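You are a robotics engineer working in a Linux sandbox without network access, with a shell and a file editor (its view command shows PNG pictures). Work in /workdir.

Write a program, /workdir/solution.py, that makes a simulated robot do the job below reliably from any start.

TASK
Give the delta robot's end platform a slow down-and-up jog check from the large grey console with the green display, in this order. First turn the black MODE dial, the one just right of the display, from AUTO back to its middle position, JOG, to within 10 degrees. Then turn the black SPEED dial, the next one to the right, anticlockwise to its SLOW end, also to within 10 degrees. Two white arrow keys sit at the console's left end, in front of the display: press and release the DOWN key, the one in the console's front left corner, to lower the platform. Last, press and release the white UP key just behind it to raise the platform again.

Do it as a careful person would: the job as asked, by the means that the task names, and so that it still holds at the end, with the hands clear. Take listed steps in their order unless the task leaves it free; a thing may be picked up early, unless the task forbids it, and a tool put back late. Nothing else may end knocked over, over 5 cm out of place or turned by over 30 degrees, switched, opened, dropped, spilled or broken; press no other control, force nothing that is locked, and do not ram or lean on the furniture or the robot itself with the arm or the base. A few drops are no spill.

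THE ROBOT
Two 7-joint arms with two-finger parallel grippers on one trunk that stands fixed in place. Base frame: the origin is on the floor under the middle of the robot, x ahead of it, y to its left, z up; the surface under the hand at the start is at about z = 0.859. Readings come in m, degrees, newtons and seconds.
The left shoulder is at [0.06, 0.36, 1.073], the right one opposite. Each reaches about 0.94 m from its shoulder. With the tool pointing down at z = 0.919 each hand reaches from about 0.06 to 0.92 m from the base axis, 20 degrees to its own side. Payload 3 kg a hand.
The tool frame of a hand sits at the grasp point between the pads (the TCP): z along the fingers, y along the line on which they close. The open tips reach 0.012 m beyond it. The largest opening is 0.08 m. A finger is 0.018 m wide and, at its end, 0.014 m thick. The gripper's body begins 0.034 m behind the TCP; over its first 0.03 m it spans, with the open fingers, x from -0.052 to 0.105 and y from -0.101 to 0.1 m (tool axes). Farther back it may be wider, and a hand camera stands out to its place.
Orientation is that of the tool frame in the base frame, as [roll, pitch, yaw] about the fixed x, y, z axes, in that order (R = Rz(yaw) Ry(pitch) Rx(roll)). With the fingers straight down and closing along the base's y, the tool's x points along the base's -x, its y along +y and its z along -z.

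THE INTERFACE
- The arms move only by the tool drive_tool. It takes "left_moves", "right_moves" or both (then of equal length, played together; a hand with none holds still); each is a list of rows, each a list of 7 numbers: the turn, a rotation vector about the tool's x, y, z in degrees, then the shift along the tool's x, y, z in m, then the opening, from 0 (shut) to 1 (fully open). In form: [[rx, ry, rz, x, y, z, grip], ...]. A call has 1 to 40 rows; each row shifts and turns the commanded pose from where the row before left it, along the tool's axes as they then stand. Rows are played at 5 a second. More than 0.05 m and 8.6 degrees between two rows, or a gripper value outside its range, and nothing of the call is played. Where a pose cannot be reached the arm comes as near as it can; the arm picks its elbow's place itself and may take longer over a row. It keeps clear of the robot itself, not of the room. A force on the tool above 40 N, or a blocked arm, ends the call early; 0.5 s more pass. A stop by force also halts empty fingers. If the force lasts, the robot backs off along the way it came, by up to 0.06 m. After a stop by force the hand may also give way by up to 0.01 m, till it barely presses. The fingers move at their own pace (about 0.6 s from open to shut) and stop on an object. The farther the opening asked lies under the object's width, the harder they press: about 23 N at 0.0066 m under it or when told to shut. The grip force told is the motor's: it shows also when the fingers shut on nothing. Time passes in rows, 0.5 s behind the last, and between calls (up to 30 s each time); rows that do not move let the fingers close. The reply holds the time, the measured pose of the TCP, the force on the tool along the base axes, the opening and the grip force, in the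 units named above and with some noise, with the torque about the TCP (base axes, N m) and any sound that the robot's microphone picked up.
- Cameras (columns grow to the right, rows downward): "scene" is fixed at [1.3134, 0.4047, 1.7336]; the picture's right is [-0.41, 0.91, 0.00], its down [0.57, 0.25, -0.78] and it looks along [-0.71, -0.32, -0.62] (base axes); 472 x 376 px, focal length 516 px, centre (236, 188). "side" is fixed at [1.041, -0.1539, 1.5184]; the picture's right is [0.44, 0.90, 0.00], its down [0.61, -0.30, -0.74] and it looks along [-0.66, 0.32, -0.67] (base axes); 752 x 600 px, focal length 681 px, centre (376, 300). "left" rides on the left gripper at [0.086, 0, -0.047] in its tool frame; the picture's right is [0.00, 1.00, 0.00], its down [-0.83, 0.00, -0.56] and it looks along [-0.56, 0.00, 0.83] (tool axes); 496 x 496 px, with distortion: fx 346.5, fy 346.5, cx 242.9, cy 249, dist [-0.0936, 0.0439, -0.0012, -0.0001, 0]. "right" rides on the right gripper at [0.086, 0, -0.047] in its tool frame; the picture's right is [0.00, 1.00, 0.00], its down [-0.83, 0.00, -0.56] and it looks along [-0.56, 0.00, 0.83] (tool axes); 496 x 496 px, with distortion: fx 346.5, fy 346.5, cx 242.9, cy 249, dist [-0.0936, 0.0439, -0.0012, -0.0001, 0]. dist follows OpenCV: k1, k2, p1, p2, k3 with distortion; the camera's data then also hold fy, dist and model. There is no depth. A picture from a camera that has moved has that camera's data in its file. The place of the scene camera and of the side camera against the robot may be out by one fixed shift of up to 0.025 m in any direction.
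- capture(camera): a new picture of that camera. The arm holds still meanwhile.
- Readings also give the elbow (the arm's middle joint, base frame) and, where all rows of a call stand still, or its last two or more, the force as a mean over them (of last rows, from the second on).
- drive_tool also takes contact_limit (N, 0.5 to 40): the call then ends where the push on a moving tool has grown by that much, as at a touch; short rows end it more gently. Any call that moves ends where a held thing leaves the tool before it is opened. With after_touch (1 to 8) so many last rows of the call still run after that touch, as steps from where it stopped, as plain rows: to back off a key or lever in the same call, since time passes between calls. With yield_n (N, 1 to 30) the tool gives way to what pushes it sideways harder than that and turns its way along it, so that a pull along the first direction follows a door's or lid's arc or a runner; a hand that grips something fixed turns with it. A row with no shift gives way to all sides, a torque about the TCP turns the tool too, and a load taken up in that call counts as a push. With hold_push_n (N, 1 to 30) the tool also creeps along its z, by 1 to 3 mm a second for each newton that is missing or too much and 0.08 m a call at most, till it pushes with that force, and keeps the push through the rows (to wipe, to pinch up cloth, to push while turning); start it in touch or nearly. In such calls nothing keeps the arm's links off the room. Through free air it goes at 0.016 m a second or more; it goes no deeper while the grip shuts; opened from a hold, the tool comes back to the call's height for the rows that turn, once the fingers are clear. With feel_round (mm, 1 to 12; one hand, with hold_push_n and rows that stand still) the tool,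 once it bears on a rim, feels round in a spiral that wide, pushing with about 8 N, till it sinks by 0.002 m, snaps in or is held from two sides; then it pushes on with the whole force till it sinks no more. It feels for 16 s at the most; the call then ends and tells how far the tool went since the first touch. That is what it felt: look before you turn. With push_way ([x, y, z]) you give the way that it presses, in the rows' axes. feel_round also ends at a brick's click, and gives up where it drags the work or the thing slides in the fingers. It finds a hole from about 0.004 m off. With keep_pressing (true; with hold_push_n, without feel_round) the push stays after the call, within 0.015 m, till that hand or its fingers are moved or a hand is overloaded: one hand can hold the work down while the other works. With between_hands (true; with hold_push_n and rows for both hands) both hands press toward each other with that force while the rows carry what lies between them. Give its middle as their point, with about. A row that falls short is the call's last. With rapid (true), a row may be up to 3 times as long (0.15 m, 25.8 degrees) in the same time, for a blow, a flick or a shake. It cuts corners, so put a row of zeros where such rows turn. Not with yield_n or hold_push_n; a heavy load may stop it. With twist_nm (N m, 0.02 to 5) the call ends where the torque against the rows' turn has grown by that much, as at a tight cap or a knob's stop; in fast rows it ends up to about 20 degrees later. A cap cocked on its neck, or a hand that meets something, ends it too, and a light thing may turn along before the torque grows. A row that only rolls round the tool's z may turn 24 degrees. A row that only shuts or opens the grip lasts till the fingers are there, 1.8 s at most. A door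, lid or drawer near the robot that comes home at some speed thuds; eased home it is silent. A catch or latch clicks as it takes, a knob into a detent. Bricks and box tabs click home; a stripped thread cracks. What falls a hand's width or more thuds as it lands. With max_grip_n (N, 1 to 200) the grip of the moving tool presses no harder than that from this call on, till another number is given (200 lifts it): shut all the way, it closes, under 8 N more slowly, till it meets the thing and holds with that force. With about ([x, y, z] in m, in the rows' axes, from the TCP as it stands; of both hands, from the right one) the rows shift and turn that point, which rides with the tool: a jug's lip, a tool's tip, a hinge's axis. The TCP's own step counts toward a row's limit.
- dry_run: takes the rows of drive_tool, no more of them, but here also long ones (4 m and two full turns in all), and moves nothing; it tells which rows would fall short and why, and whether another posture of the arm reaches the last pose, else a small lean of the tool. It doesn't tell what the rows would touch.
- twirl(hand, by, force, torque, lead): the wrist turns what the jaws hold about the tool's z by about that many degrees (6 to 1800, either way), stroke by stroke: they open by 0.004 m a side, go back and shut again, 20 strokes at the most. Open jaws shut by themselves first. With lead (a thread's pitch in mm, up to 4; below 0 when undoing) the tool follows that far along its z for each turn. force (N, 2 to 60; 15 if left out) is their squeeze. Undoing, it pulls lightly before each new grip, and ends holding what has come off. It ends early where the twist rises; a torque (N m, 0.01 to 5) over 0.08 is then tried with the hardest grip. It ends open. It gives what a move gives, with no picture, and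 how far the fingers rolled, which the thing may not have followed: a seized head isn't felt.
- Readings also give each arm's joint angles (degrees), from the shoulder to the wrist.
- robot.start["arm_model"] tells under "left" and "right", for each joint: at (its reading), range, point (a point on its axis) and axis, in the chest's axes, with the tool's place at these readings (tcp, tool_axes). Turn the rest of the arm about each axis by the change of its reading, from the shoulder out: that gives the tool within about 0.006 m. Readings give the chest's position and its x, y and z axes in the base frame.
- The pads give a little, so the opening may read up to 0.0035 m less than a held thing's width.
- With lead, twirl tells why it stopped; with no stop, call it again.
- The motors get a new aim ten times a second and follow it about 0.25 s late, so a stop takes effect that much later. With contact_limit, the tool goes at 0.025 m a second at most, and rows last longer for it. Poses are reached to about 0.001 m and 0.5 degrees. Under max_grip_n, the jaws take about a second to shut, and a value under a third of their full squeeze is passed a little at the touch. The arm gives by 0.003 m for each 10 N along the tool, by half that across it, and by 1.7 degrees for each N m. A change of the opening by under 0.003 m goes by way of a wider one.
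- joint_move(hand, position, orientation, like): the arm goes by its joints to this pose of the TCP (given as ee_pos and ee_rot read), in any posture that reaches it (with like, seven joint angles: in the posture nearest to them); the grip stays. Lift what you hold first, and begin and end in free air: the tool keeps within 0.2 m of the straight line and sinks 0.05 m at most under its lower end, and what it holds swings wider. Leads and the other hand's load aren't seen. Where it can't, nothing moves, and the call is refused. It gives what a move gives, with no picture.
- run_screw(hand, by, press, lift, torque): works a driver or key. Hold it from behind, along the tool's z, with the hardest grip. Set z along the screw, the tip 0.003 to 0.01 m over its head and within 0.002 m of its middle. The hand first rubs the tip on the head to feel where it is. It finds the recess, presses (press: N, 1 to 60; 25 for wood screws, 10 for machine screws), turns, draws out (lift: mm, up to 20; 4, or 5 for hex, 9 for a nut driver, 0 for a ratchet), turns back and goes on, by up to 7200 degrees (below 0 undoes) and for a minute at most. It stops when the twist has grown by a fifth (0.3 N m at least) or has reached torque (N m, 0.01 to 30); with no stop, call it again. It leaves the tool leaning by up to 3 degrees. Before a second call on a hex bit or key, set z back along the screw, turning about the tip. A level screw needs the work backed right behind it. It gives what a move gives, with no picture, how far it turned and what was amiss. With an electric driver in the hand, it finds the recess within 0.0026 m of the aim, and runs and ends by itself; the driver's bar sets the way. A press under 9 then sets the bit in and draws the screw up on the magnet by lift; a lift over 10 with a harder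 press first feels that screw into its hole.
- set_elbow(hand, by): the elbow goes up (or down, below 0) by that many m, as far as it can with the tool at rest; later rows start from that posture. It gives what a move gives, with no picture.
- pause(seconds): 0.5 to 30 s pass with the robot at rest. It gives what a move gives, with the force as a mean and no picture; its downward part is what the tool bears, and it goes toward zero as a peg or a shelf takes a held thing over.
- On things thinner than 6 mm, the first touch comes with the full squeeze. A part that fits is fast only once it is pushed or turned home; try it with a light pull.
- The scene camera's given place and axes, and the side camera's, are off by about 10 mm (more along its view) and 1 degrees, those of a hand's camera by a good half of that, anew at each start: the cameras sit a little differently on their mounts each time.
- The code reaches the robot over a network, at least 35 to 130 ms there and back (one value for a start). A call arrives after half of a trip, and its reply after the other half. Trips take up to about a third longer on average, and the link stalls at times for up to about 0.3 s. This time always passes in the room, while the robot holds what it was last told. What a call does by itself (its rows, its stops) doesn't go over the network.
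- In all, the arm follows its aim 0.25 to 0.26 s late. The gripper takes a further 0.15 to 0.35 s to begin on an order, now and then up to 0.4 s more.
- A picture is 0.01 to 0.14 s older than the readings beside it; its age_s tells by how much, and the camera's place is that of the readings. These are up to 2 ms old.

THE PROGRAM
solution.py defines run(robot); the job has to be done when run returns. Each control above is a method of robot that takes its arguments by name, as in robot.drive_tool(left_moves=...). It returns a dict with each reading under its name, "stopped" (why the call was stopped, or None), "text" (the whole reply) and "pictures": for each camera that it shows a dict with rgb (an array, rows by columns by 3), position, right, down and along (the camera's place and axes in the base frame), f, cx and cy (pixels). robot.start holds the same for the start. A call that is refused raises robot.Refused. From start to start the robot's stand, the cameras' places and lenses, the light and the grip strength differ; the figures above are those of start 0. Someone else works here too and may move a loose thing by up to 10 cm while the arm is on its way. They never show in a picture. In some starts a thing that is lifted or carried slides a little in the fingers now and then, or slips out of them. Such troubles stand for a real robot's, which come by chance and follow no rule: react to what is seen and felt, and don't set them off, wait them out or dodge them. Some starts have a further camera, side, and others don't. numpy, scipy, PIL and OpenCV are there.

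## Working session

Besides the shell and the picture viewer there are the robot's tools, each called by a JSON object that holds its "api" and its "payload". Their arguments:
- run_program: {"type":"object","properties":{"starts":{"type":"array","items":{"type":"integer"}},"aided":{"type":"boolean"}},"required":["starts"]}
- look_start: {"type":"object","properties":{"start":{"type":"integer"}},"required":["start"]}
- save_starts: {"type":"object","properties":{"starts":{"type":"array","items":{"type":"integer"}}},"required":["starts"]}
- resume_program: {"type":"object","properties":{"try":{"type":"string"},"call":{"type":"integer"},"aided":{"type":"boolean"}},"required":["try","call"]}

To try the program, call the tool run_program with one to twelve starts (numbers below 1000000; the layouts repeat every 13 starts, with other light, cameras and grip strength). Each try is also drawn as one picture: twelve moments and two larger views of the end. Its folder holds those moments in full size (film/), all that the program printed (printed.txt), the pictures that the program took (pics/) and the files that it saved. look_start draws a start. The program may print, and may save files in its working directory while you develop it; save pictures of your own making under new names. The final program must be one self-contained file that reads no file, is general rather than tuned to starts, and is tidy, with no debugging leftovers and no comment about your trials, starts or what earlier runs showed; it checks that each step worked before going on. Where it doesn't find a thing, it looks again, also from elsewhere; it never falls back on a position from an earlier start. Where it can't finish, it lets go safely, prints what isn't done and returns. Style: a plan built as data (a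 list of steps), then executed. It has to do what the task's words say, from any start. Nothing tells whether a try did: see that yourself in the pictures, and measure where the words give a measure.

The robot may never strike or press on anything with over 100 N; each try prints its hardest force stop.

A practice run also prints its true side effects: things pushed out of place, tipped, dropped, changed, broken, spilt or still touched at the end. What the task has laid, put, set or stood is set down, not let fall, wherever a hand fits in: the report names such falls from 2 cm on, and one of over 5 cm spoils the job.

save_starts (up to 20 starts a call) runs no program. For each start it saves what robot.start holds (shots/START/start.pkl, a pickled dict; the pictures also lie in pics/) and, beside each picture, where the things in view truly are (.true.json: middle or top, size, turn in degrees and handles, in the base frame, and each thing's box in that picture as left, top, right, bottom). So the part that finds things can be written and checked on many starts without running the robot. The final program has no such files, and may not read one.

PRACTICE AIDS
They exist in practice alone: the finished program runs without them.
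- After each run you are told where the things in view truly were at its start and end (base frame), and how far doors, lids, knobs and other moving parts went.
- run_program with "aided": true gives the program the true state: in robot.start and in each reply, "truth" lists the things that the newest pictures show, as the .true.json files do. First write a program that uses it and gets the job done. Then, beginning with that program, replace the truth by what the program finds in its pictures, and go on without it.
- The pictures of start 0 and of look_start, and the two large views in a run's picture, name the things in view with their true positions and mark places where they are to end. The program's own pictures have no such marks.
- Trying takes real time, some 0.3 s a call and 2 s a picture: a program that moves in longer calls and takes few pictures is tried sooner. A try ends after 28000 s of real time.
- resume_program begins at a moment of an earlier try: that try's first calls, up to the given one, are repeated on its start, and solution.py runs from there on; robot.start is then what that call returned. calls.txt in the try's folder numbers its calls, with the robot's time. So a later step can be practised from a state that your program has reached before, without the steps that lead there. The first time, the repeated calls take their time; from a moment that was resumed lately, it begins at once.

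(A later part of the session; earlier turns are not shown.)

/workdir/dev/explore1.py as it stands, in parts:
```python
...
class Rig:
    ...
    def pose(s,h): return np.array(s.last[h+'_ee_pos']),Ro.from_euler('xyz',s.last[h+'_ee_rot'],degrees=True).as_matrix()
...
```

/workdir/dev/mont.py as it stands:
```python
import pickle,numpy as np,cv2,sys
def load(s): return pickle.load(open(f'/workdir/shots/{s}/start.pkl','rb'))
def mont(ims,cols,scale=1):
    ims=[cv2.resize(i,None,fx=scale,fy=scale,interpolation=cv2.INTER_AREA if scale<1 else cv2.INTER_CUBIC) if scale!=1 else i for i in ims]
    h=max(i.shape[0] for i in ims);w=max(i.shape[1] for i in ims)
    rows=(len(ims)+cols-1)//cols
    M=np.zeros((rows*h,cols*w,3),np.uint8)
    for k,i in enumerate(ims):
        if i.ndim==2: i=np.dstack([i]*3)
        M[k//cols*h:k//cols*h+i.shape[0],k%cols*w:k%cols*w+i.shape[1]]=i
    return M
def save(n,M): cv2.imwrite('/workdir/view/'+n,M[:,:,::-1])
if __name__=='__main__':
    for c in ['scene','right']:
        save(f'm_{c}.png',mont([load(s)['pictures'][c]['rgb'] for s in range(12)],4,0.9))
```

```bash
cd /workdir; ls runs/002_start0 runs/002_start0/pics | head -30; head -c 2500 runs/002_start0/printed.txt; head -5 runs/002_start0/calls.txt | cut -c1-300; cd dev; python3 -c "
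from mont import *
L=pickle.load(open('../runs/002_start0/log.pkl','rb'))['log']
ims=[list(d['pictures'].values())[0]['rgb'] for d in L]
save('e1.png',mont(ims,4,0.9))
"
```

```text
runs/002_start0:
calls.txt
film
film.png
log.pkl
pics
printed.txt
solution.py

runs/002_start0/pics:
000_left.json
000_left.png
000_right.json
000_right.png
000_scene.json
000_scene.png
000_side.json
000_side.png
002_right.json
002_right.png
004_right.json
004_right.png
006_right.json
006_right.png
009_right.json
009_right.png
011_right.json
011_right.png
013_right.json
013_right.png
['mode dial', 'speed dial', 'down key', 'up key', 'reset key', 'vacuum switch', 'cycle stop key', 'start key', 'emergency stop button', 'home key', 'turn key', 'jog-right key', 'jog-left key', 'sample tile', 'out key', 'in key']
right t 1.4 go [ 0.608 -0.04   1.08 ] err mm [-0.4  0.3 -0.6] [-0.1  0.  -0. ] None [22.7, 15.0, 8.5, 97.7, -2.5, 67.6, 31.9] []
taken ['stopped', 'text', 'taken', 'truth', 'pictures']
right t 2.8 go [ 0.638 -0.07   1.   ] err mm [0.9 0.3 1.4] [ 0. -0. -0.] None [20.4, 20.9, 7.0, 100.8, -2.9, 58.5, 28.4] []
right t 4.7 go [ 0.638 -0.07   1.   ] err mm [-0.9 -1.9 -0.3] [-0.07 -0.07  0.1 ] None [15.1, 20.9, 12.9, 101.5, -5.5, 58.2, -15.0] []
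right t 7.9 go [ 0.638 -0.07   1.   ] err mm [ 0.2  0.7 -0.7] [ 0.07 -0.07 -0.4 ] None [25.6, 20.8, 1.2, 101.1, -0.5, 58.0, 72.4] []
right t 10.2 go [ 0.628 -0.07   1.02 ] err mm [ 1.3 -0.8  0.3] [-0.09  0.2   0.24] None [16.9, 34.9, 9.6, 74.1, 5.1, 94.3, 25.0] []
right t 12.2 go [ 0.628 -0.07   1.02 ] err mm [-1.   1.2  0.1] [ 0.28  0.1  -0.1 ] None [23.6, 11.0, 4.9, 117.7, -17.8, 34.8, 41.5] []
right t 13.5 go [ 0.658 -0.02   0.96 ] err mm [-0.5 -0.3 -0.2] [-0.1 -0.1 -0. ] None [22.2, 30.8, 8.9, 92.1, -5.5, 57.6, 32.8] []
right t 14.6 go [ 0.688 -0.02   0.94 ] err mm [-3.  -2.2 -0.1] [-0.1  0.1  0.1] None [21.9, 36.4, 8.3, 85.6, -5.8, 58.5, 31.5] []
right t 16.6 go [ 0.688 -0.02   0.94 ] err mm [ 3.4  2.4 -0.7] [ 0.07  0.07 -0.2 ] None [28.1, 37.6, 0.5, 83.3, -0.3, 59.1, 73.8] []
right t 17.9 go [ 0.688 -0.122  0.94 ] err mm [-2.4  0.1  2.2] [0.28 0.   0.1 ] None [21.6, 28.5, -1.0, 98.0, 0.9, 53.4, 65.2] []
right t 21.1 go [ 0.688 -0.122  0.94 ] err mm [ 2.4 -0.4 -1.9] [-0.35 -0.07  0.4 ] None [9.2, 30.3, 13.3, 96.7, -8.7, 54.0, -19.5] []
time_s: 21.1
left_ee_pos: [0.611, 0.3296, 1.1394]
left_ee_rot: [180.0, 0.0, 180.0]
left_ft_force: [1.2, 0.2, 0.2]
left_moment: [0.03, 0.03, -0.03]
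left_opening: 0.08
left_gripper_force: 0.1
left_joint angles: [3.2, -1.6, -0.1, 110.3, 0.0, 71.3, 3.1]
left_elbow: [0.1346, 0.3563, 1.3932]
right_ee_pos: [0.6904, -0.1224, 0.9381]
right_ee_rot: [-179.7, -0.2, -134.6]
right_ft_force: [-1.0, 0.4, 0.0]
right_moment: [0.0, -0.01, 0.01]
right_opening: 0.0801
right_gripper_force: 0.1
right_joint angles: [9.2, 30.3, 13.3, 96.7, -8.7, 54.0, -19.5]
right_elbow: [0.281, -0.3071, 1.3049]
right joints allow a turn about the tool's z of: [150.0, -210.0]
chest position: [-0.0001, -0.0001, 1.0729]
chest axes: [[1.0, 0.0, 0.0], [0.0, 1.0, 0.0], [0.0, 0.0, 1.0]]
right t 24.2 go [ 0.1 1.4 s drive_tool
2 1.5 s capture
3 2.8 s drive_tool
4 2.9 s capture
5 4.7 s drive_tool
```

View /workdir/view/e1.png

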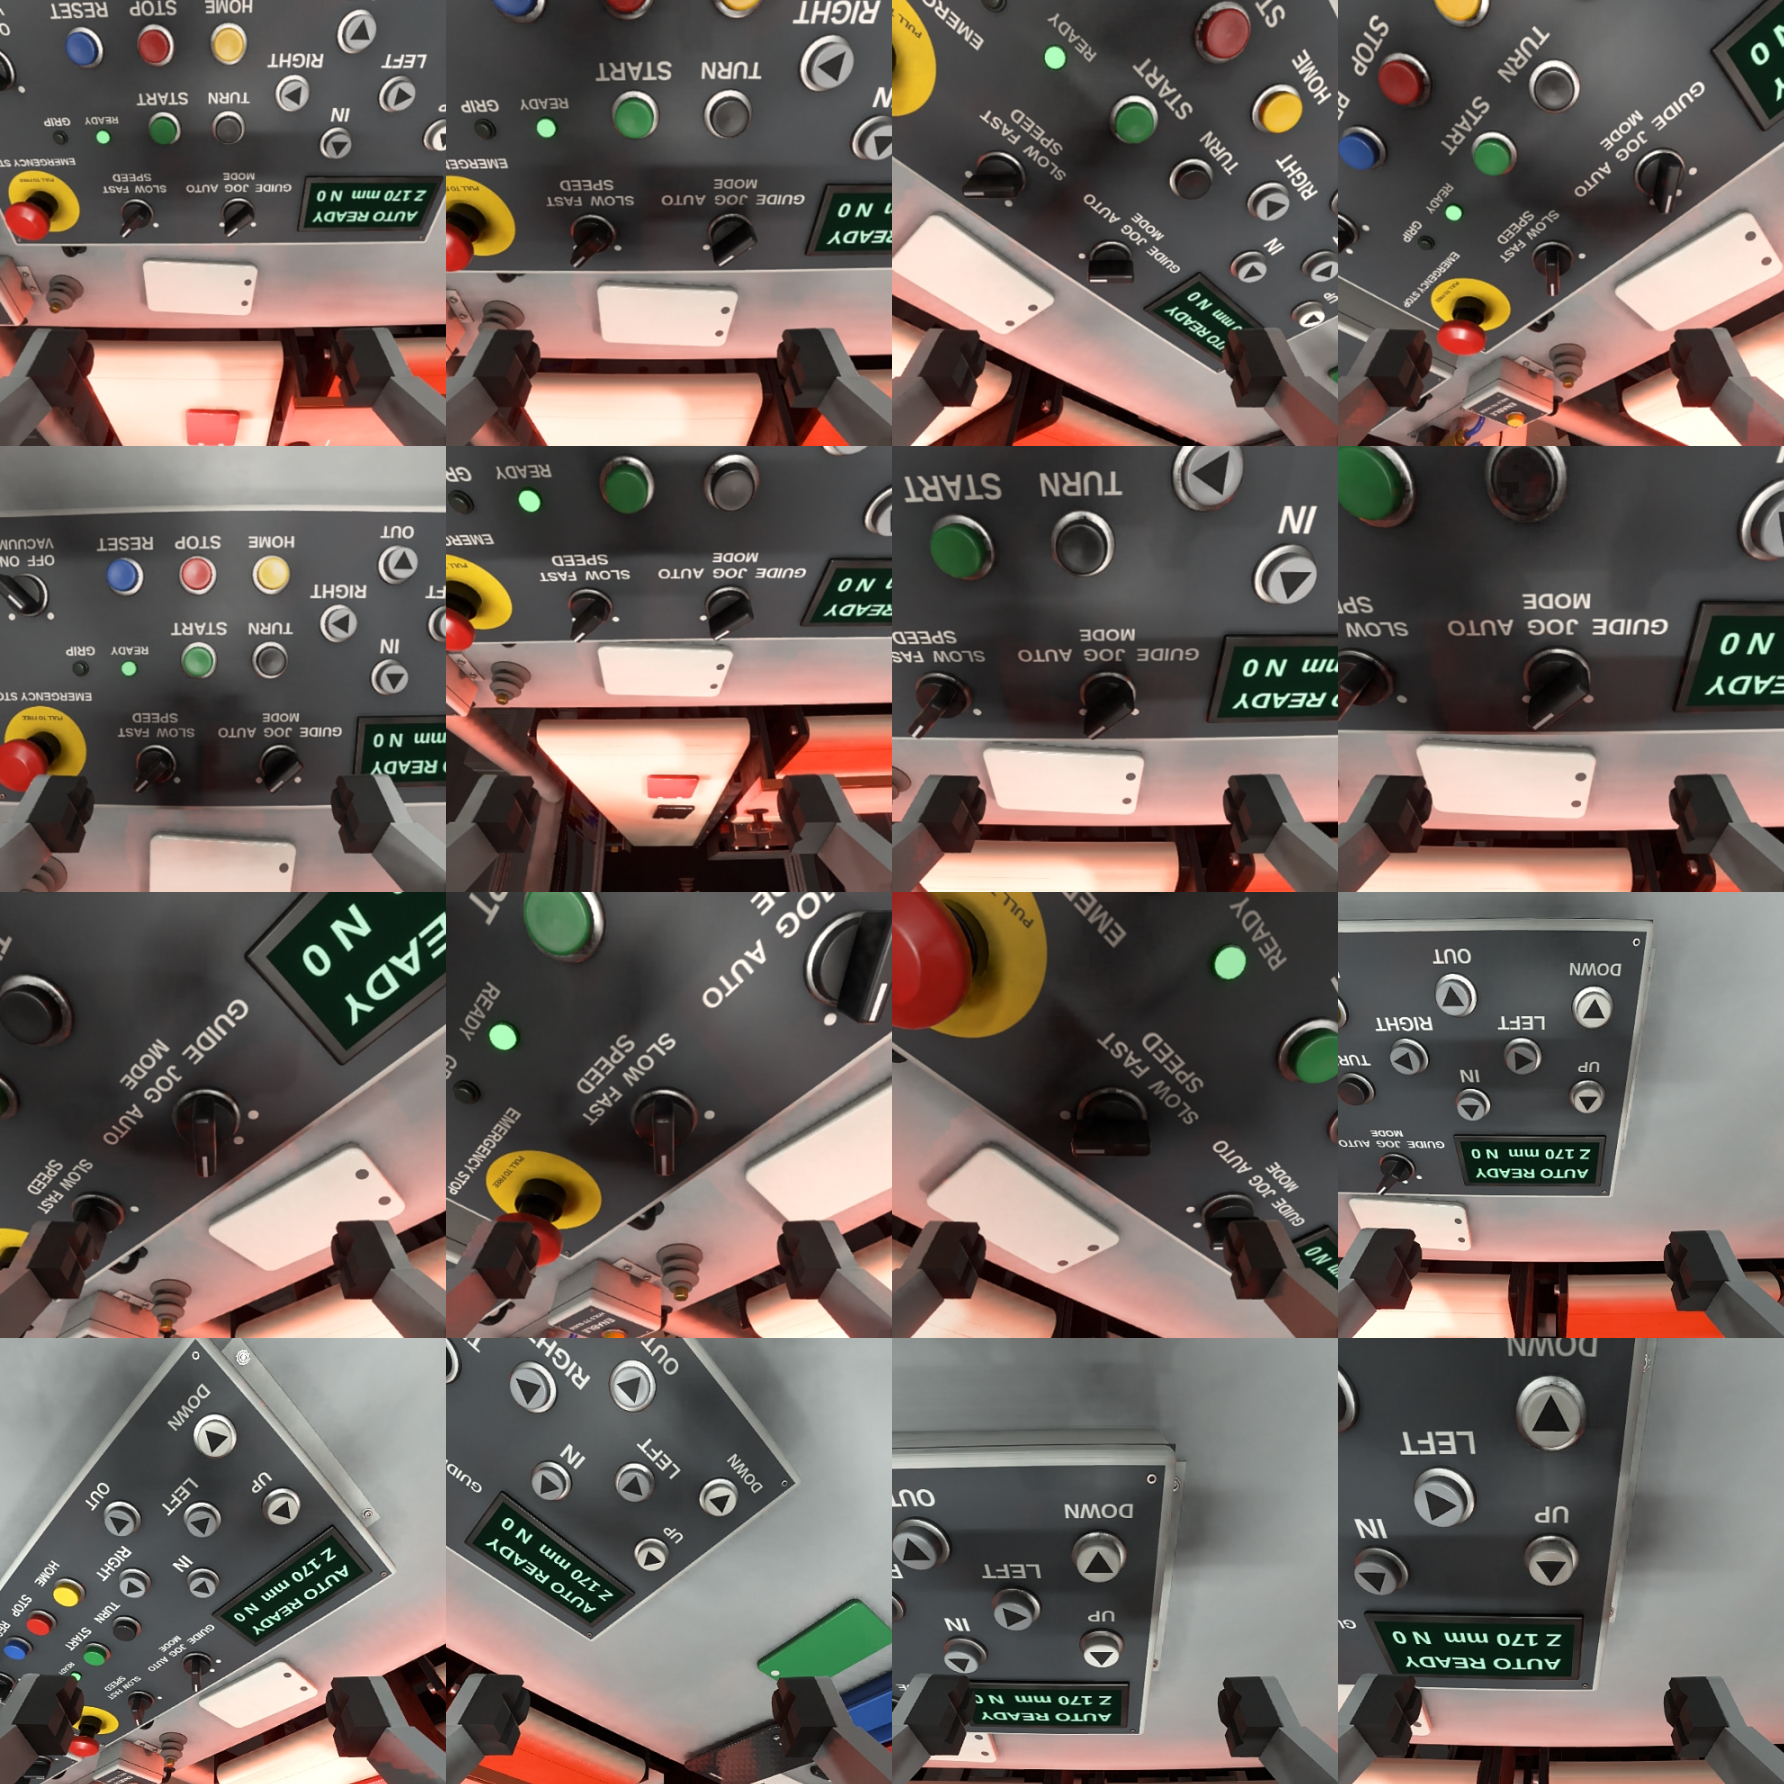

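```bash
cd /workdir/dev; cat > geo.py <<'E'
from mont import *
from scipy.spatial.transform import Rotation as Ro
from scipy.optimize import least_squares
np.set_printoptions(suppress=True,precision=4,linewidth=200)
def proj(p,X,d=np.zeros(6)):
    R=np.array([p['right'],p['down'],p['along']]).T
    c=p['position']+R@d[:3]; R=R@Ro.from_rotvec(d[3:]).as_matrix()
    Y=(np.asarray(X)-c)@R
    x=Y[...,0]/Y[...,2];y=Y[...,1]/Y[...,2]
    k1,k2,p1,p2,k3=p.get('dist',np.zeros(5)); r=x*x+y*y; g=1+k1*r+k2*r*r+k3*r**3
    return np.stack([p['cx']+p['f']*(x*g+2*p1*x*y+p2*(r+2*x*x)),p['cy']+p.get('fy',p['f'])*(y*g+p1*(r+2*y*y)+2*p2*x*y)],-1)
def rect(p,c,hx,hy,res,d=np.zeros(6)):
    a=np.arange(hx,-hx-1e-9,-res);b=np.arange(hy,-hy-1e-9,-res)
    X=np.stack(np.broadcast_arrays(c[0]+a[:,None],c[1]+b[None],c[2]),-1)
    uv=proj(p,X,d).astype(np.float32)
    return cv2.remap(p['rgb'],uv[...,0],uv[...,1],cv2.INTER_CUBIC)
def logs(run):
    D=pickle.load(open(f'/workdir/runs/{run}/log.pkl','rb'))
    return D,[(list(d['pictures'])[0],list(d['pictures'].values())[0]) for d in D['log']]
E
cat > b.py <<'E'
from geo import *
D,L=logs('002_start0'); m=D['m']
print({k:v for k,v in L[0][1].items() if k!='rgb'})
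save('r1.png',mont([rect(L[i][1],m+[-0.07,0,0.012],0.13,0.27,0.0005) for i in (0,4,11)],1))
E
python3 b.py; cat ../runs/002_start0/pics/002_right.json
```

```text
{'position': array([ 0.5216, -0.0391,  1.1259]), 'right': array([-0.0012,  1.    ,  0.0001]), 'down': array([0.827 , 0.001 , 0.5622]), 'along': array([ 0.5622,  0.0008, -0.827 ]), 'f': 346.5, 'cx': 242.9, 'cy': 249.0, 'fy': 346.5, 'dist': array([-0.0936,  0.0439, -0.0012, -0.0001,  0.    ]), 'model': 'radial', 'age_s': 0.026}
{"position": [0.5216, -0.0391, 1.1259], "right": [-0.0012, 1.0, 0.0001], "down": [0.827, 0.001, 0.5622], "along": [0.5622, 0.0008, -0.827], "f": 346.5, "cx": 242.9, "cy": 249.0, "fy": 346.5, "dist": [-0.0936, 0.0439, -0.0012, -0.0001, 0], "model": "radial", "age_s": 0.026}
```

View /workdir/view/r1.png

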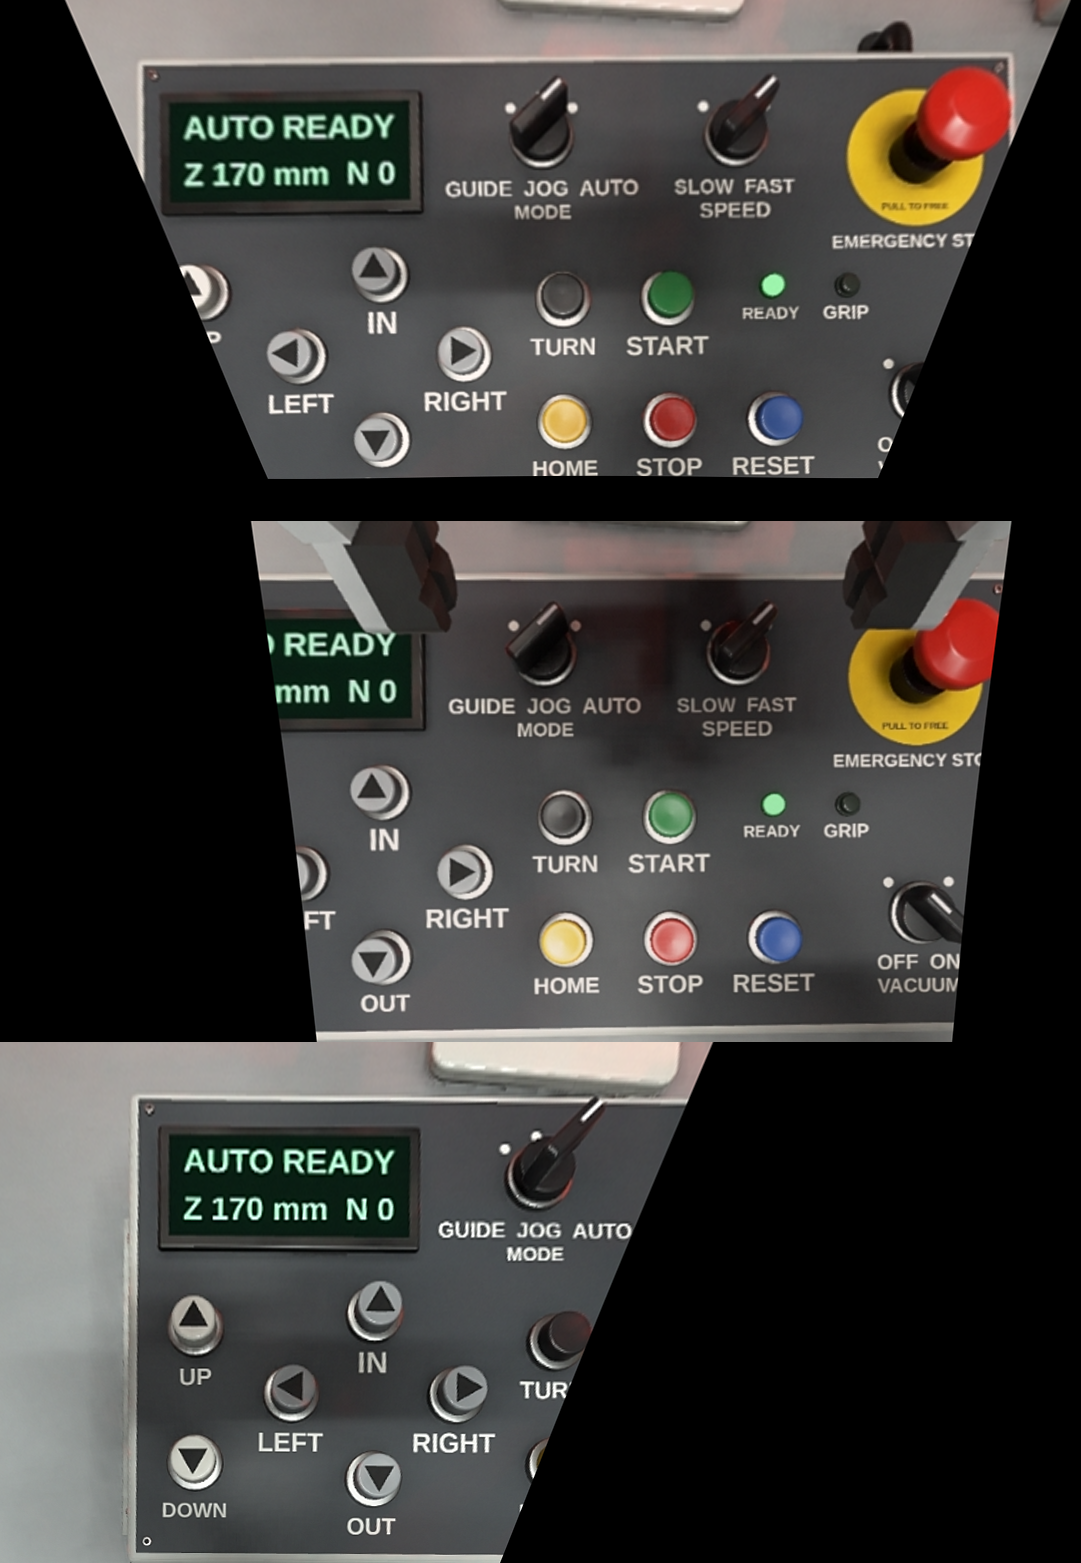

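```bash
cd /workdir/dev; cat > b.py <<'E'
from geo import *
D,L=logs('002_start0'); m=D['m']
ims=[]
for i,c in [(14,[-0.15,0.178,0.012]),(15,[-0.15,0.178,0.012]),(15,[-0.08,0.178,0.012]),(15,[-0.114,0.128,0.012]),(6,[-0.086,-0.065,0.012]),(7,[0,0,0.027]),(8,[0,0,0.027]),(9,[0,-0.102,0.027]),(10,[0,-0.102,0.027]),(4,[0,0,0.027])]:
    im=rect(L[i][1],m+c,0.03,0.03,0.00018); im=(255*(im/255.)**0.6).astype(np.uint8)
    for k in range(0,im.shape[0],1):
        if abs(k*0.18-30)%5<0.18: im[k,:8]=255;im[:8,k]=255
    ims.append(im)
save('r1.png',mont(ims,5))
E
python3 b.py
```

```text
(no output)
```

View /workdir/view/r1.png

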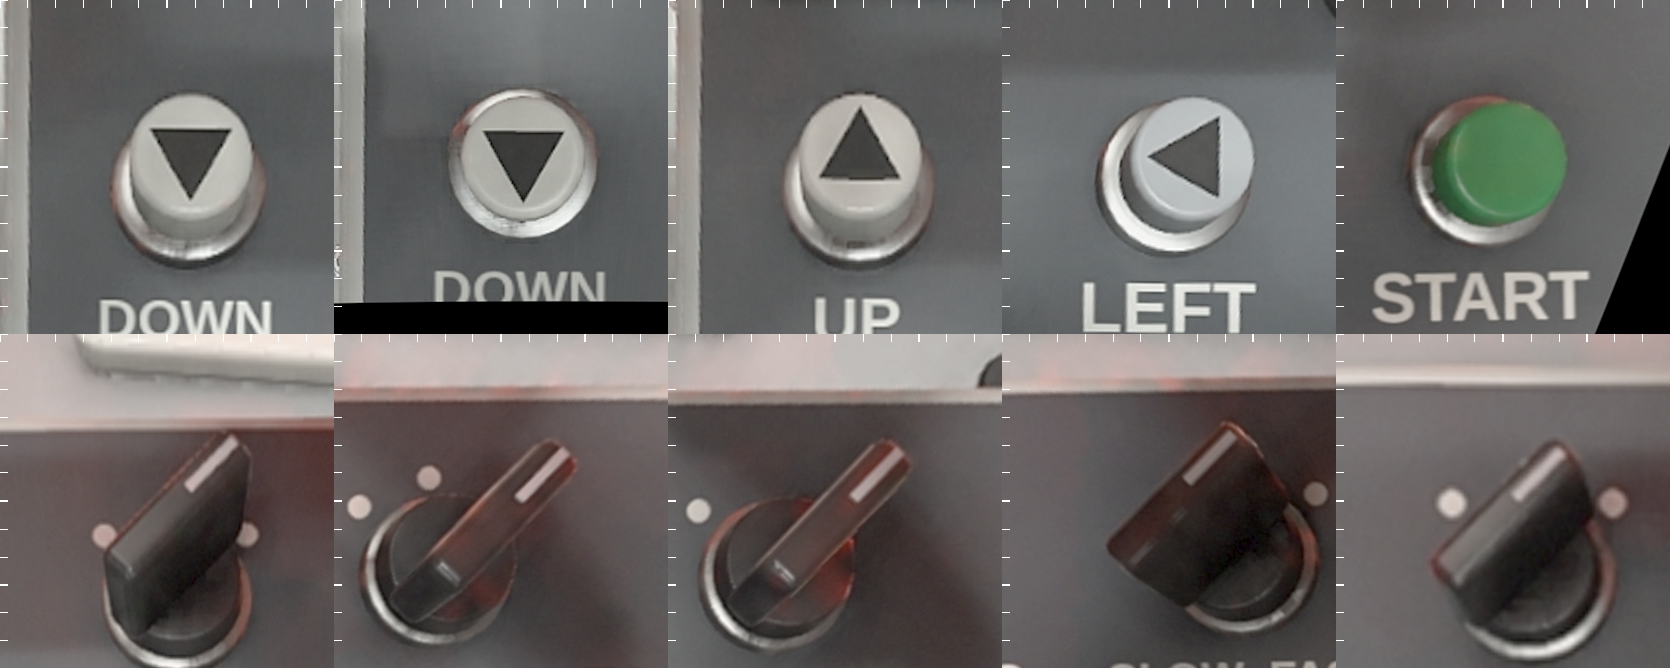

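```bash
cd /workdir/dev; cat > see.py <<'E'
import itertools
from dataclasses import dataclass

import cv2
import numpy as np
from scipy.optimize import least_squares
from scipy.spatial.transform import Rotation

# ---------------------------------------------------------------------------------------------
# The console's own shape. Its frame lies on the panel, at the MODE dial's axis: x runs from the
# front edge to the back, y to the left, z up. Bearings are degrees anticlockwise from that x.
# ---------------------------------------------------------------------------------------------
KEY_RADIUS = 0.011
KEY_TOP = 0.012
COLOUR_KEYS = {  # the middle of the coloured cap
    "blue": (-0.150, -0.120, 0.008),
    "red": (-0.150, -0.065, 0.008),
    "yellow": (-0.150, -0.010, 0.008),
    "green": (-0.086, -0.065, 0.008),
}
HUES = {"blue": 222.0, "red": 0.0, "yellow": 46.0, "green": 135.0}
ARROW_KEYS = {  # the middle of the top, and the bearing of the arrow on it
    "DOWN": ((-0.150, 0.178, KEY_TOP), 180.0),
    "UP": ((-0.080, 0.178, KEY_TOP), 0.0),
    "LEFT": ((-0.114, 0.128, KEY_TOP), 90.0),
    "RIGHT": ((-0.114, 0.042, KEY_TOP), -90.0),
    "IN": ((-0.072, 0.085, KEY_TOP), 0.0),
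    "OUT": ((-0.158, 0.085, KEY_TOP), 180.0),
}
ARROW_SHAPE = [(0.0080, 0.0), (-0.0050, 0.0073), (-0.0050, -0.0073)]
LANDMARKS = {**COLOUR_KEYS, **{name: at for name, (at, _) in ARROW_KEYS.items()}}

PIXEL = 0.0004  # metres a pixel in top views


def about(axis, degrees):
    return Rotation.from_euler(axis, degrees, degrees=True).as_matrix()


@dataclass
class Console:
    """Where the console stands in the base frame."""

    origin: np.ndarray
    yaw: float

    def to_base(self, points):
        return self.origin + np.asarray(points) @ about("z", self.yaw).T


class View:
    """A picture and its camera. A mount is the camera's shift and turn from its given pose."""

    def __init__(self, picture):
        self.rgb = np.asarray(picture["rgb"], np.float32)
        self.position = np.asarray(picture["position"], float)
        self.axes = np.array([picture["right"], picture["down"], picture["along"]], float).T
        self.focal = np.array([picture["f"], picture.get("fy", picture["f"])], float)
        self.centre = np.array([picture["cx"], picture["cy"]], float)
        self.dist = np.asarray(picture.get("dist", np.zeros(5)), float)

    def project(self, points, mount):
        axes = self.axes @ Rotation.from_rotvec(mount[3:]).as_matrix()
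        local = (points - self.position - self.axes @ mount[:3]) @ axes
        depth = np.maximum(local[..., 2], 1e-3)
        x, y = local[..., 0] / depth, local[..., 1] / depth
        k1, k2, p1, p2, k3 = self.dist
        r2 = x * x + y * y
        radial = 1 + r2 * (k1 + r2 * (k2 + r2 * k3))
        bent = [x * radial + 2 * p1 * x * y + p2 * (r2 + 2 * x * x),
                y * radial + 2 * p2 * x * y + p1 * (r2 + 2 * y * y)]
        return self.centre + self.focal * np.stack(bent, axis=-1)

    def rays(self, pixels):
        matrix = np.array([[self.focal[0], 0, self.centre[0]], [0, self.focal[1], self.centre[1]], [0, 0, 1]])
        flat = cv2.undistortPoints(np.asarray(pixels, float).reshape(-1, 1, 2), matrix, self.dist)
        return np.c_[flat.reshape(-1, 2), np.ones(len(flat))] @ self.axes.T

    def shows(self, pixels):
        return bool(np.all((pixels >= 0) & (pixels <= np.array(self.rgb.shape[1::-1]) - 1)))

    def top_view(self, console, mount, middle, half_x, half_y):
        """The level patch round a point of the console, as its operator sees it from above."""
        rows, columns = round(half_x / PIXEL), round(half_y / PIXEL)
        x, y = np.mgrid[rows:-rows - 1:-1, columns:-columns - 1:-1] * PIXEL
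        points = console.to_base(np.stack([x, y, np.zeros_like(x)], axis=-1) + middle)
        pixels = self.project(points, mount).astype(np.float32)
        return cv2.remap(self.rgb, pixels, None, cv2.INTER_LINEAR, borderMode=cv2.BORDER_REPLICATE)


def colour_share(rgb, colour):
    """How surely each pixel has that colour, from 0 to 1."""
    hue, saturation, value = cv2.split(cv2.cvtColor(cv2.GaussianBlur(rgb, (0, 0), 0.8), cv2.COLOR_RGB2HSV))
    off = np.abs((hue - HUES[colour] + 180) % 360 - 180)
    return np.clip((32 - off) / 10, 0, 1) * np.clip((saturation - 0.2) / 0.15, 0, 1) * (value > 25)


def stencil(outline, half):
    """A filled outline (console x, y) as it shows in a top view of that half size."""
    fine, size = 8, 2 * round(half / PIXEL) + 1
    canvas = np.zeros((size * fine, size * fine), np.uint8)
    corners = (size * fine - 1) / 2 - np.asarray(outline)[:, ::-1] * fine / PIXEL
    cv2.fillPoly(canvas, [np.round(corners).astype(np.int32)], 255)
    small = cv2.resize(canvas.astype(np.float32) / 255, (size, size), interpolation=cv2.INTER_AREA)
    return cv2.GaussianBlur(small, (0, 0), 1.0)


def turned(outline, bearing):
    return np.asarray(outline) @ about("z", bearing)[:2, :2].T


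def best_match(patch, pattern):
    """The score of the pattern's best place, and that place (x, y) from the patch's middle."""
    scores = cv2.matchTemplate(patch.astype(np.float32), pattern, cv2.TM_CCOEFF_NORMED)
    _, score, _, (column, row) = cv2.minMaxLoc(scores)
    if not (0 < row < scores.shape[0] - 1 and 0 < column < scores.shape[1] - 1):
        return 0.0, np.zeros(2)
    place = np.array([row, column], float)
    for axis, (a, b, c) in enumerate([scores[row - 1:row + 2, column], scores[row, column - 1:column + 2]]):
        place[axis] += 0.5 * (c - a) / max(2 * b - a - c, 1e-6)
    return score, ((np.array(scores.shape) - 1) / 2 - place) * PIXEL


def find_landmark(view, console, mount, name, reach):
    """The pixel of that key, sought within reach of where it is expected, or None."""
    middle = np.array(LANDMARKS[name])
    if not view.shows(view.project(console.to_base(middle), mount)):
        return None
    circle = KEY_RADIUS * np.array([(np.cos(a), np.sin(a)) for a in np.linspace(0, 2 * np.pi, 40)])
    half = 0.015 if name in COLOUR_KEYS else 0.008
    patch = view.top_view(console, mount, middle, half + reach, half + reach)
    if name in COLOUR_KEYS:
        score, shift = best_match(colour_share(patch, name), stencil(circle, half))
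    else:
        arrow = stencil(turned(ARROW_SHAPE, ARROW_KEYS[name][1]), half)
        score, shift = best_match(-patch.mean(axis=2), arrow)
    found = middle + [*shift, 0]
    rim = view.project(console.to_base(found + np.c_[circle, np.zeros(len(circle))]), mount)
    if score < 0.75 or not view.shows(rim):
        return None
    return view.project(console.to_base(found), mount)


def find_landmarks(view, console, mount, reach):
    found = {name: find_landmark(view, console, mount, name, reach) for name in LANDMARKS}
    return {name: pixel for name, pixel in found.items() if pixel is not None}


def colour_blobs(view, colour):
    """The pixels at the middle of compact patches of that colour."""
    mask = (colour_share(view.rgb, colour) > 0.5).astype(np.uint8)
    _, _, stats, middles = cv2.connectedComponentsWithStats(mask)
    blobs = [(area, middle) for (_, _, w, h, area), middle in zip(stats[1:], middles[1:])
             if 12 <= area <= 5000 and max(w, h) < 2.5 * min(w, h) and area > 0.45 * w * h]
    return [middle for _, middle in sorted(blobs, key=lambda blob: -blob[0])[:10]]


def spot_console(view):
    """A rough pose of the console from the pattern of its four coloured keys, or None."""
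    hits = []  # for each colour: where its blobs' rays stand one metre under the camera, as x + iy
    for colour in COLOUR_KEYS:
        blobs = colour_blobs(view, colour)
        if not blobs:
            return None
        hits.append([complex(x, y) / -z for x, y, z in view.rays(blobs) if z < -0.1])
    layout = np.array([complex(x, y) for x, y, _ in COLOUR_KEYS.values()])
    spread = layout - layout.mean()
    guesses = []
    for seen in map(np.array, itertools.product(*hits)):
        gain = np.vdot(spread, seen - seen.mean()) / np.vdot(spread, spread)
        drop = 1 / max(abs(gain), 1e-6)
        misfit = np.abs(seen - seen.mean() - gain * spread).max() * drop
        if misfit < 0.006 and 0.08 < drop < 1.5:
            foot = (seen.mean() - gain * layout.mean()) * drop
            origin = view.position + [foot.real, foot.imag, -drop - COLOUR_KEYS["red"][2]]
            guesses.append((misfit, Console(origin, np.degrees(np.angle(gain)))))
    return min(guesses, key=lambda guess: guess[0])[1] if guesses else None


def fit_console(views, console, mount):
    """Fit the console's pose and the camera's mount to the keys in one hand's pictures.

    Gives both, the number of keys that fit in each picture, and the doubt in the console's place.
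    """
    mount_doubt = np.array([0.006] * 3 + [np.radians(0.7)] * 3)
    pixel_doubt = 0.7
    for reach in (0.020, 0.008, 0.004):
        sightings = [find_landmarks(view, console, mount, reach) for view in views]
        if sum(map(len, sightings)) < 4:
            return None

        def misses(values):
            guess = Console(values[:3], values[3])
            return [view.project(guess.to_base(np.reshape([LANDMARKS[n] for n in seen], (-1, 3))), values[4:])
                    - np.reshape(list(seen.values()), (-1, 2)) for view, seen in zip(views, sightings)]

        def cost(values):
            return np.r_[np.concatenate(misses(values)).ravel() / pixel_doubt, values[4:] / mount_doubt]

        fit = least_squares(cost, np.r_[console.origin, console.yaw, mount], loss="soft_l1", x_scale="jac")
        console, mount = Console(fit.x[:3], fit.x[3]), fit.x[4:]
    fitting = [int(np.sum(np.linalg.norm(miss, axis=1) < 2.5)) for miss in misses(fit.x)]
    doubt = np.sqrt(np.diag(np.linalg.pinv(fit.jac.T @ fit.jac))[:3])
    fit_console.dbg=[dict(zip(s,m)) for s,m in zip(sightings,misses(fit.x))]
    return console, mount, fitting, doubt
E
cat > t1.py <<'E'
from see import *
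from geo import load,logs
import json,glob,time
np.set_printoptions(suppress=True,precision=2,linewidth=200)
for s in range(20):
    d=load(s); m=np.array([t for f in glob.glob(f'../shots/{s}/pics/*.true.json') for t in json.load(open(f))['things'] if t['name']=='mode dial'][0]['pivot'])
    o=[]
    for c,p in d['pictures'].items():
        v=View(p); k=spot_console(v)
        if k is None: o.append(c+' -'); continue
        r=fit_console([v],k,np.zeros(6))
        o.append(f"{c} {((k.origin-m)*1e3).round().astype(int)} {k.yaw:.1f}"+(f" > {((r[0].origin-m)*1e3).round().astype(int)} {r[2]}" if r else ' > none'))
    print(s,' | '.join(o))
for run in ['002_start0','002_start1']:
    D,L=logs(run);m=D['m']
    for h in ['right','left']:
        V=[View(p) for c,p in L if c==h]
        t=time.time()
        k,mt,n,dbt=fit_console(V,spot_console(View(D['start']['pictures']['right'])),np.zeros(6))
        print(run,h,(k.origin-m)*1e3,round(k.yaw,2),mt[:3]*1e3,np.degrees(mt[3:]),n,dbt*1e3,round(time.time()-t,2))
        print('   ',{nm:np.round(np.sqrt(np.mean([np.sum(x[nm]**2) for x in fit_console.dbg if nm in x])),2).item() for nm in LANDMARKS if any(nm in x for x in fit_console.dbg)})
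E
python3 t1.py
```

```text
0 scene [ 15 -18  24] -1.2 > [ 15 -11  17] [8] | right [-2  1  1] 0.5 > [-2  4  1] [7] | left - | side [-5  2 15] 0.2 > [-3  6 14] [10]
1 scene [ -5   4 -10] 0.5 > [0 9 3] [8] | right [ -3 -10   3] -0.1 > [-3 -6  1] [7] | left - | side [-1  6 17] -0.4 > [-1 13 16] [9]
2 scene [-9  0 16] 0.2 > [-8  0 15] [8] | right [ 4 -5 -7] -0.4 > [ 4 -3 -8] [7] | left - | side [-16   6   9] -0.5 > [-10   7   8] [7]
3 scene [-16 -10   0] 0.3 > [-14  -6  -2] [10] | right [-3 -1  4] 0.4 > [-1  3  0] [5] | left - | side [ 3  3 38] -0.2 > [ 7 13 35] [8]
4 scene [-12 -20   1] -0.7 > [-11 -15   1] [9] | right [-7 10 10] -0.2 > [-7 12  8] [6] | left - | side [-8 -5  3] 0.0 > [-9  4  8] [8]
5 scene [ 4  1 -6] 0.1 > [ 2  4 -3] [10] | right [ 1  1 -6] 0.0 > [ 2  5 -7] [8] | left - | side [-2  6 19] -0.8 > [ 2  9 18] [6]
6 scene [ 3 -3 25] -0.5 > [ 2  0 20] [10] | right [  6 -10   5] -0.4 > [ 7 -8  2] [6] | left - | side [-12  -4  13] 0.1 > [-13  -6  13] [6]
7 scene [ 9  7 23] 1.2 > [10  8 19] [10] | right [4 4 1] -0.1 > [ 4  7 -1] [6] | left - | side [ 5  0 28] 0.2 > [ 8 -1 20] [6]
8 scene [ -4  17 -11] 0.0 > [-3 16 -6] [9] | right [-4  1  4] -0.5 > [-4  4  2] [7] | left - | side [-9  1  7] -0.4 > [-6 10  8] [10]
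9 scene [-10  13  28] -0.1 > [-9 12 21] [10] | right [-2 -1  9] -0.1 > [-2  2  7] [5] | left - | side [  0 -14  16] -0.1 > [ 3 -9 13] [9]
10 scene [-4 -4 10] -0.1 > [-7  2  9] [10] | right [-6 -7  9] -0.7 > [-6 -4  8] [8] | left - | side [ -4 -13  24] -0.9 > [-3 -4 21] [9]
11 scene [-13  13   3] 1.1 > [-12  11   3] [9] | right [-2  9  2] 0.2 > [-2 12 -2] [4] | left - | side [ 15 -15   4] -0.4 > [15 -7  8] [8]
12 scene [  3 -14  26] -0.7 > [ 2 -8 19] [8] | right [1 1 5] -0.8 > [1 3 4] [6] | left - | side [26 -4 26] 0.1 > [26 -1 30] [6]
13 scene [17 -1  9] 0.1 > [18 -1 13] [10] | right - | left - | side [-22  -4   8] -0.7 > [-14   5   6] [9]
14 scene [13  1 52] 1.2 > [12  1 42] [10] | right [-2  6 -5] -0.1 > [ 0  8 -6] [7] | left - | side [  5 -11  23] 0.4 > [ 9 -4 20] [8]
15 scene [-9  2 26] -1.9 > [-6  5 18] [10] | right [-5  1  0] 0.1 > [-5  5 -1] [5] | left - | side [ 2 13 11] -0.2 > [ 1 15 25] [7]
16 scene [ 8 19 19] 0.2 > [ 5 19 21] [6] | right [ 5  2 -1] -0.5 > [5 9 0] [7] | left - | side [-5 -3 24] -0.9 > [-1  7 20] [8]
17 scene [12  8  6] 0.2 > [13  7 11] [9] | right [4 3 7] -0.6 > [4 6 5] [9] | left - | side [-1 21 23] -0.1 > [ 1 27 27] [7]
18 scene [-7 -9 28] -0.4 > [-7 -4 23] [8] | right [ 1 -2 12] 0.3 > [ 1 -1 11] [8] | left - | side [ 1  1 10] -0.2 > [ 2  8 16] [10]
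19 scene [-2 14 29] -0.3 > [-2 10 25] [6] | right [-3  1 -2] -0.4 > [-1  5 -4] [6] | left - | side [-6  7 31] 0.3 > [ 2 12 21] [7]
002_start0 right [-0.48  0.07 -0.  ] -0.14 [ 4.23 -1.41 -1.97] [-0.37 -0.8   0.64] [8, 2, 5, 3, 7, 1, 2, 0, 0, 0, 0] [0.29 0.28 0.53] 0.33
    {'blue': 0.78, 'red': 0.79, 'yellow': 1.62, 'green': 0.73, 'UP': 0.6, 'LEFT': 0.6, 'RIGHT': 0.99, 'IN': 0.62, 'OUT': 0.96}
002_start0 left [-0.46  0.12  1.65] -0.11 [ 4.03 -0.46 -1.09] [ 0.22  0.14 -0.1 ] [6, 6, 6, 4, 4] [0.7  0.6  6.03] 0.21
    {'DOWN': 0.56, 'UP': 0.82, 'LEFT': 0.93, 'RIGHT': 0.39, 'IN': 0.53, 'OUT': 0.75}
002_start1 right [-0.65  0.42  1.07] 0.12 [ 5.03 -0.84  2.91] [-0.25  0.77  0.12] [8, 2, 6, 2, 7, 1, 2, 0, 0, 0, 0] [0.27 0.33 0.58] 0.37
    {'blue': 0.75, 'red': 0.67, 'yellow': 1.5, 'green': 0.43, 'UP': 0.6, 'LEFT': 0.52, 'RIGHT': 1.13, 'IN': 0.75, 'OUT': 0.78}
002_start1 left [-0.67 -0.18 -5.38] -0.15 [-4.54 -0.62  0.48] [-0.22  0.68 -0.05] [6, 6, 6, 4, 4] [0.66 0.55 6.01] 0.23
    {'DOWN': 0.58, 'UP': 0.72, 'LEFT': 0.96, 'RIGHT': 0.38, 'IN': 0.64, 'OUT': 0.67}
```

```bash
cd /workdir/dev; cat > t2.py <<'E'
from see import *
import see
from geo import load,logs,save,mont
np.set_printoptions(suppress=True,precision=2,linewidth=200)
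D,L=logs('002_start0');m=D['m']
V=[View(p) for c,p in L if c=='right']
k,mt,n,dbt=fit_console(V,spot_console(View(D['start']['pictures']['right'])),np.zeros(6))
see.PIXEL=0.00018
ims=[]
for z in (0.027,0.009):
  for i,c in [(2,[0,0]),(4,[0,0]),(7,[0,0]),(8,[0,0]),(10,[0,-0.102])]:
    im=V[i].top_view(k,mt,[*c,z],0.03,0.03); im=np.ascontiguousarray((255*(im/255.)**0.6).astype(np.uint8))
    n=im.shape[0]//2
    for r in (0.005,0.0125,0.015): cv2.circle(im,(n,n),round(r/see.PIXEL),(0,255,0),1)
    cv2.line(im,(0,2*n),(2*n,0),(0,255,255),1)
    ims.append(im)
see.PIXEL=0.0002
im=np.ascontiguousarray(V[0].top_view(k,mt,[-0.005,0.125,0.002],0.04,0.08).astype(np.uint8))
for j in range(0,im.shape[1],50): im[:10,j]=255
for j in range(0,im.shape[0],50): im[j,:10]=255
M=mont(ims,5); M=np.vstack([M,np.pad(im,((0,0),(0,M.shape[1]-im.shape[1]),(0,0)))])
save('r1.png',M)
# heights by cross-view consistency
see.PIXEL=0.0004
pat=stencil(turned([(0.0055,0.00115),(0.0055,-0.00115),(-0.0055,-0.00115),(-0.0055,0.00115)],-45),0.0065)
for z in (0.024,0.026,0.027,0.028,0.029,0.030):
    P=[]
    for i,c in [(1,[0,0]),(2,[0,0]),(3,[0,0]),(4,[0,0]),(5,[0,0]),(6,[0,0]),(7,[0,0]),(8,[0,0]),(9,[0,-0.102]),(10,[0,-0.102])]:
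        s,sh=best_match(V[i].top_view(k,mt,[c[0]+0.007,c[1]-0.007,z],0.012,0.012).mean(2),pat)
        P.append([*(turned([sh+[0.007,-0.007]],45)[0]*1e3),s])
    P=np.array(P);print(z,P.mean(0),P.std(0))
E
python3 t2.py
```

```text
0.024 [9.95 2.12 0.85] [0.79 1.02 0.09]
0.026 [8.92 0.98 0.85] [0.64 0.36 0.09]
0.027 [8.41 0.4  0.85] [0.85 0.2  0.1 ]
0.028 [ 7.89 -0.2   0.85] [1.   0.49 0.1 ]
0.029 [ 7.37 -0.79  0.85] [1.23 0.81 0.1 ]
0.03 [ 7.3  -1.14  0.78] [1.43 1.21 0.27]
```

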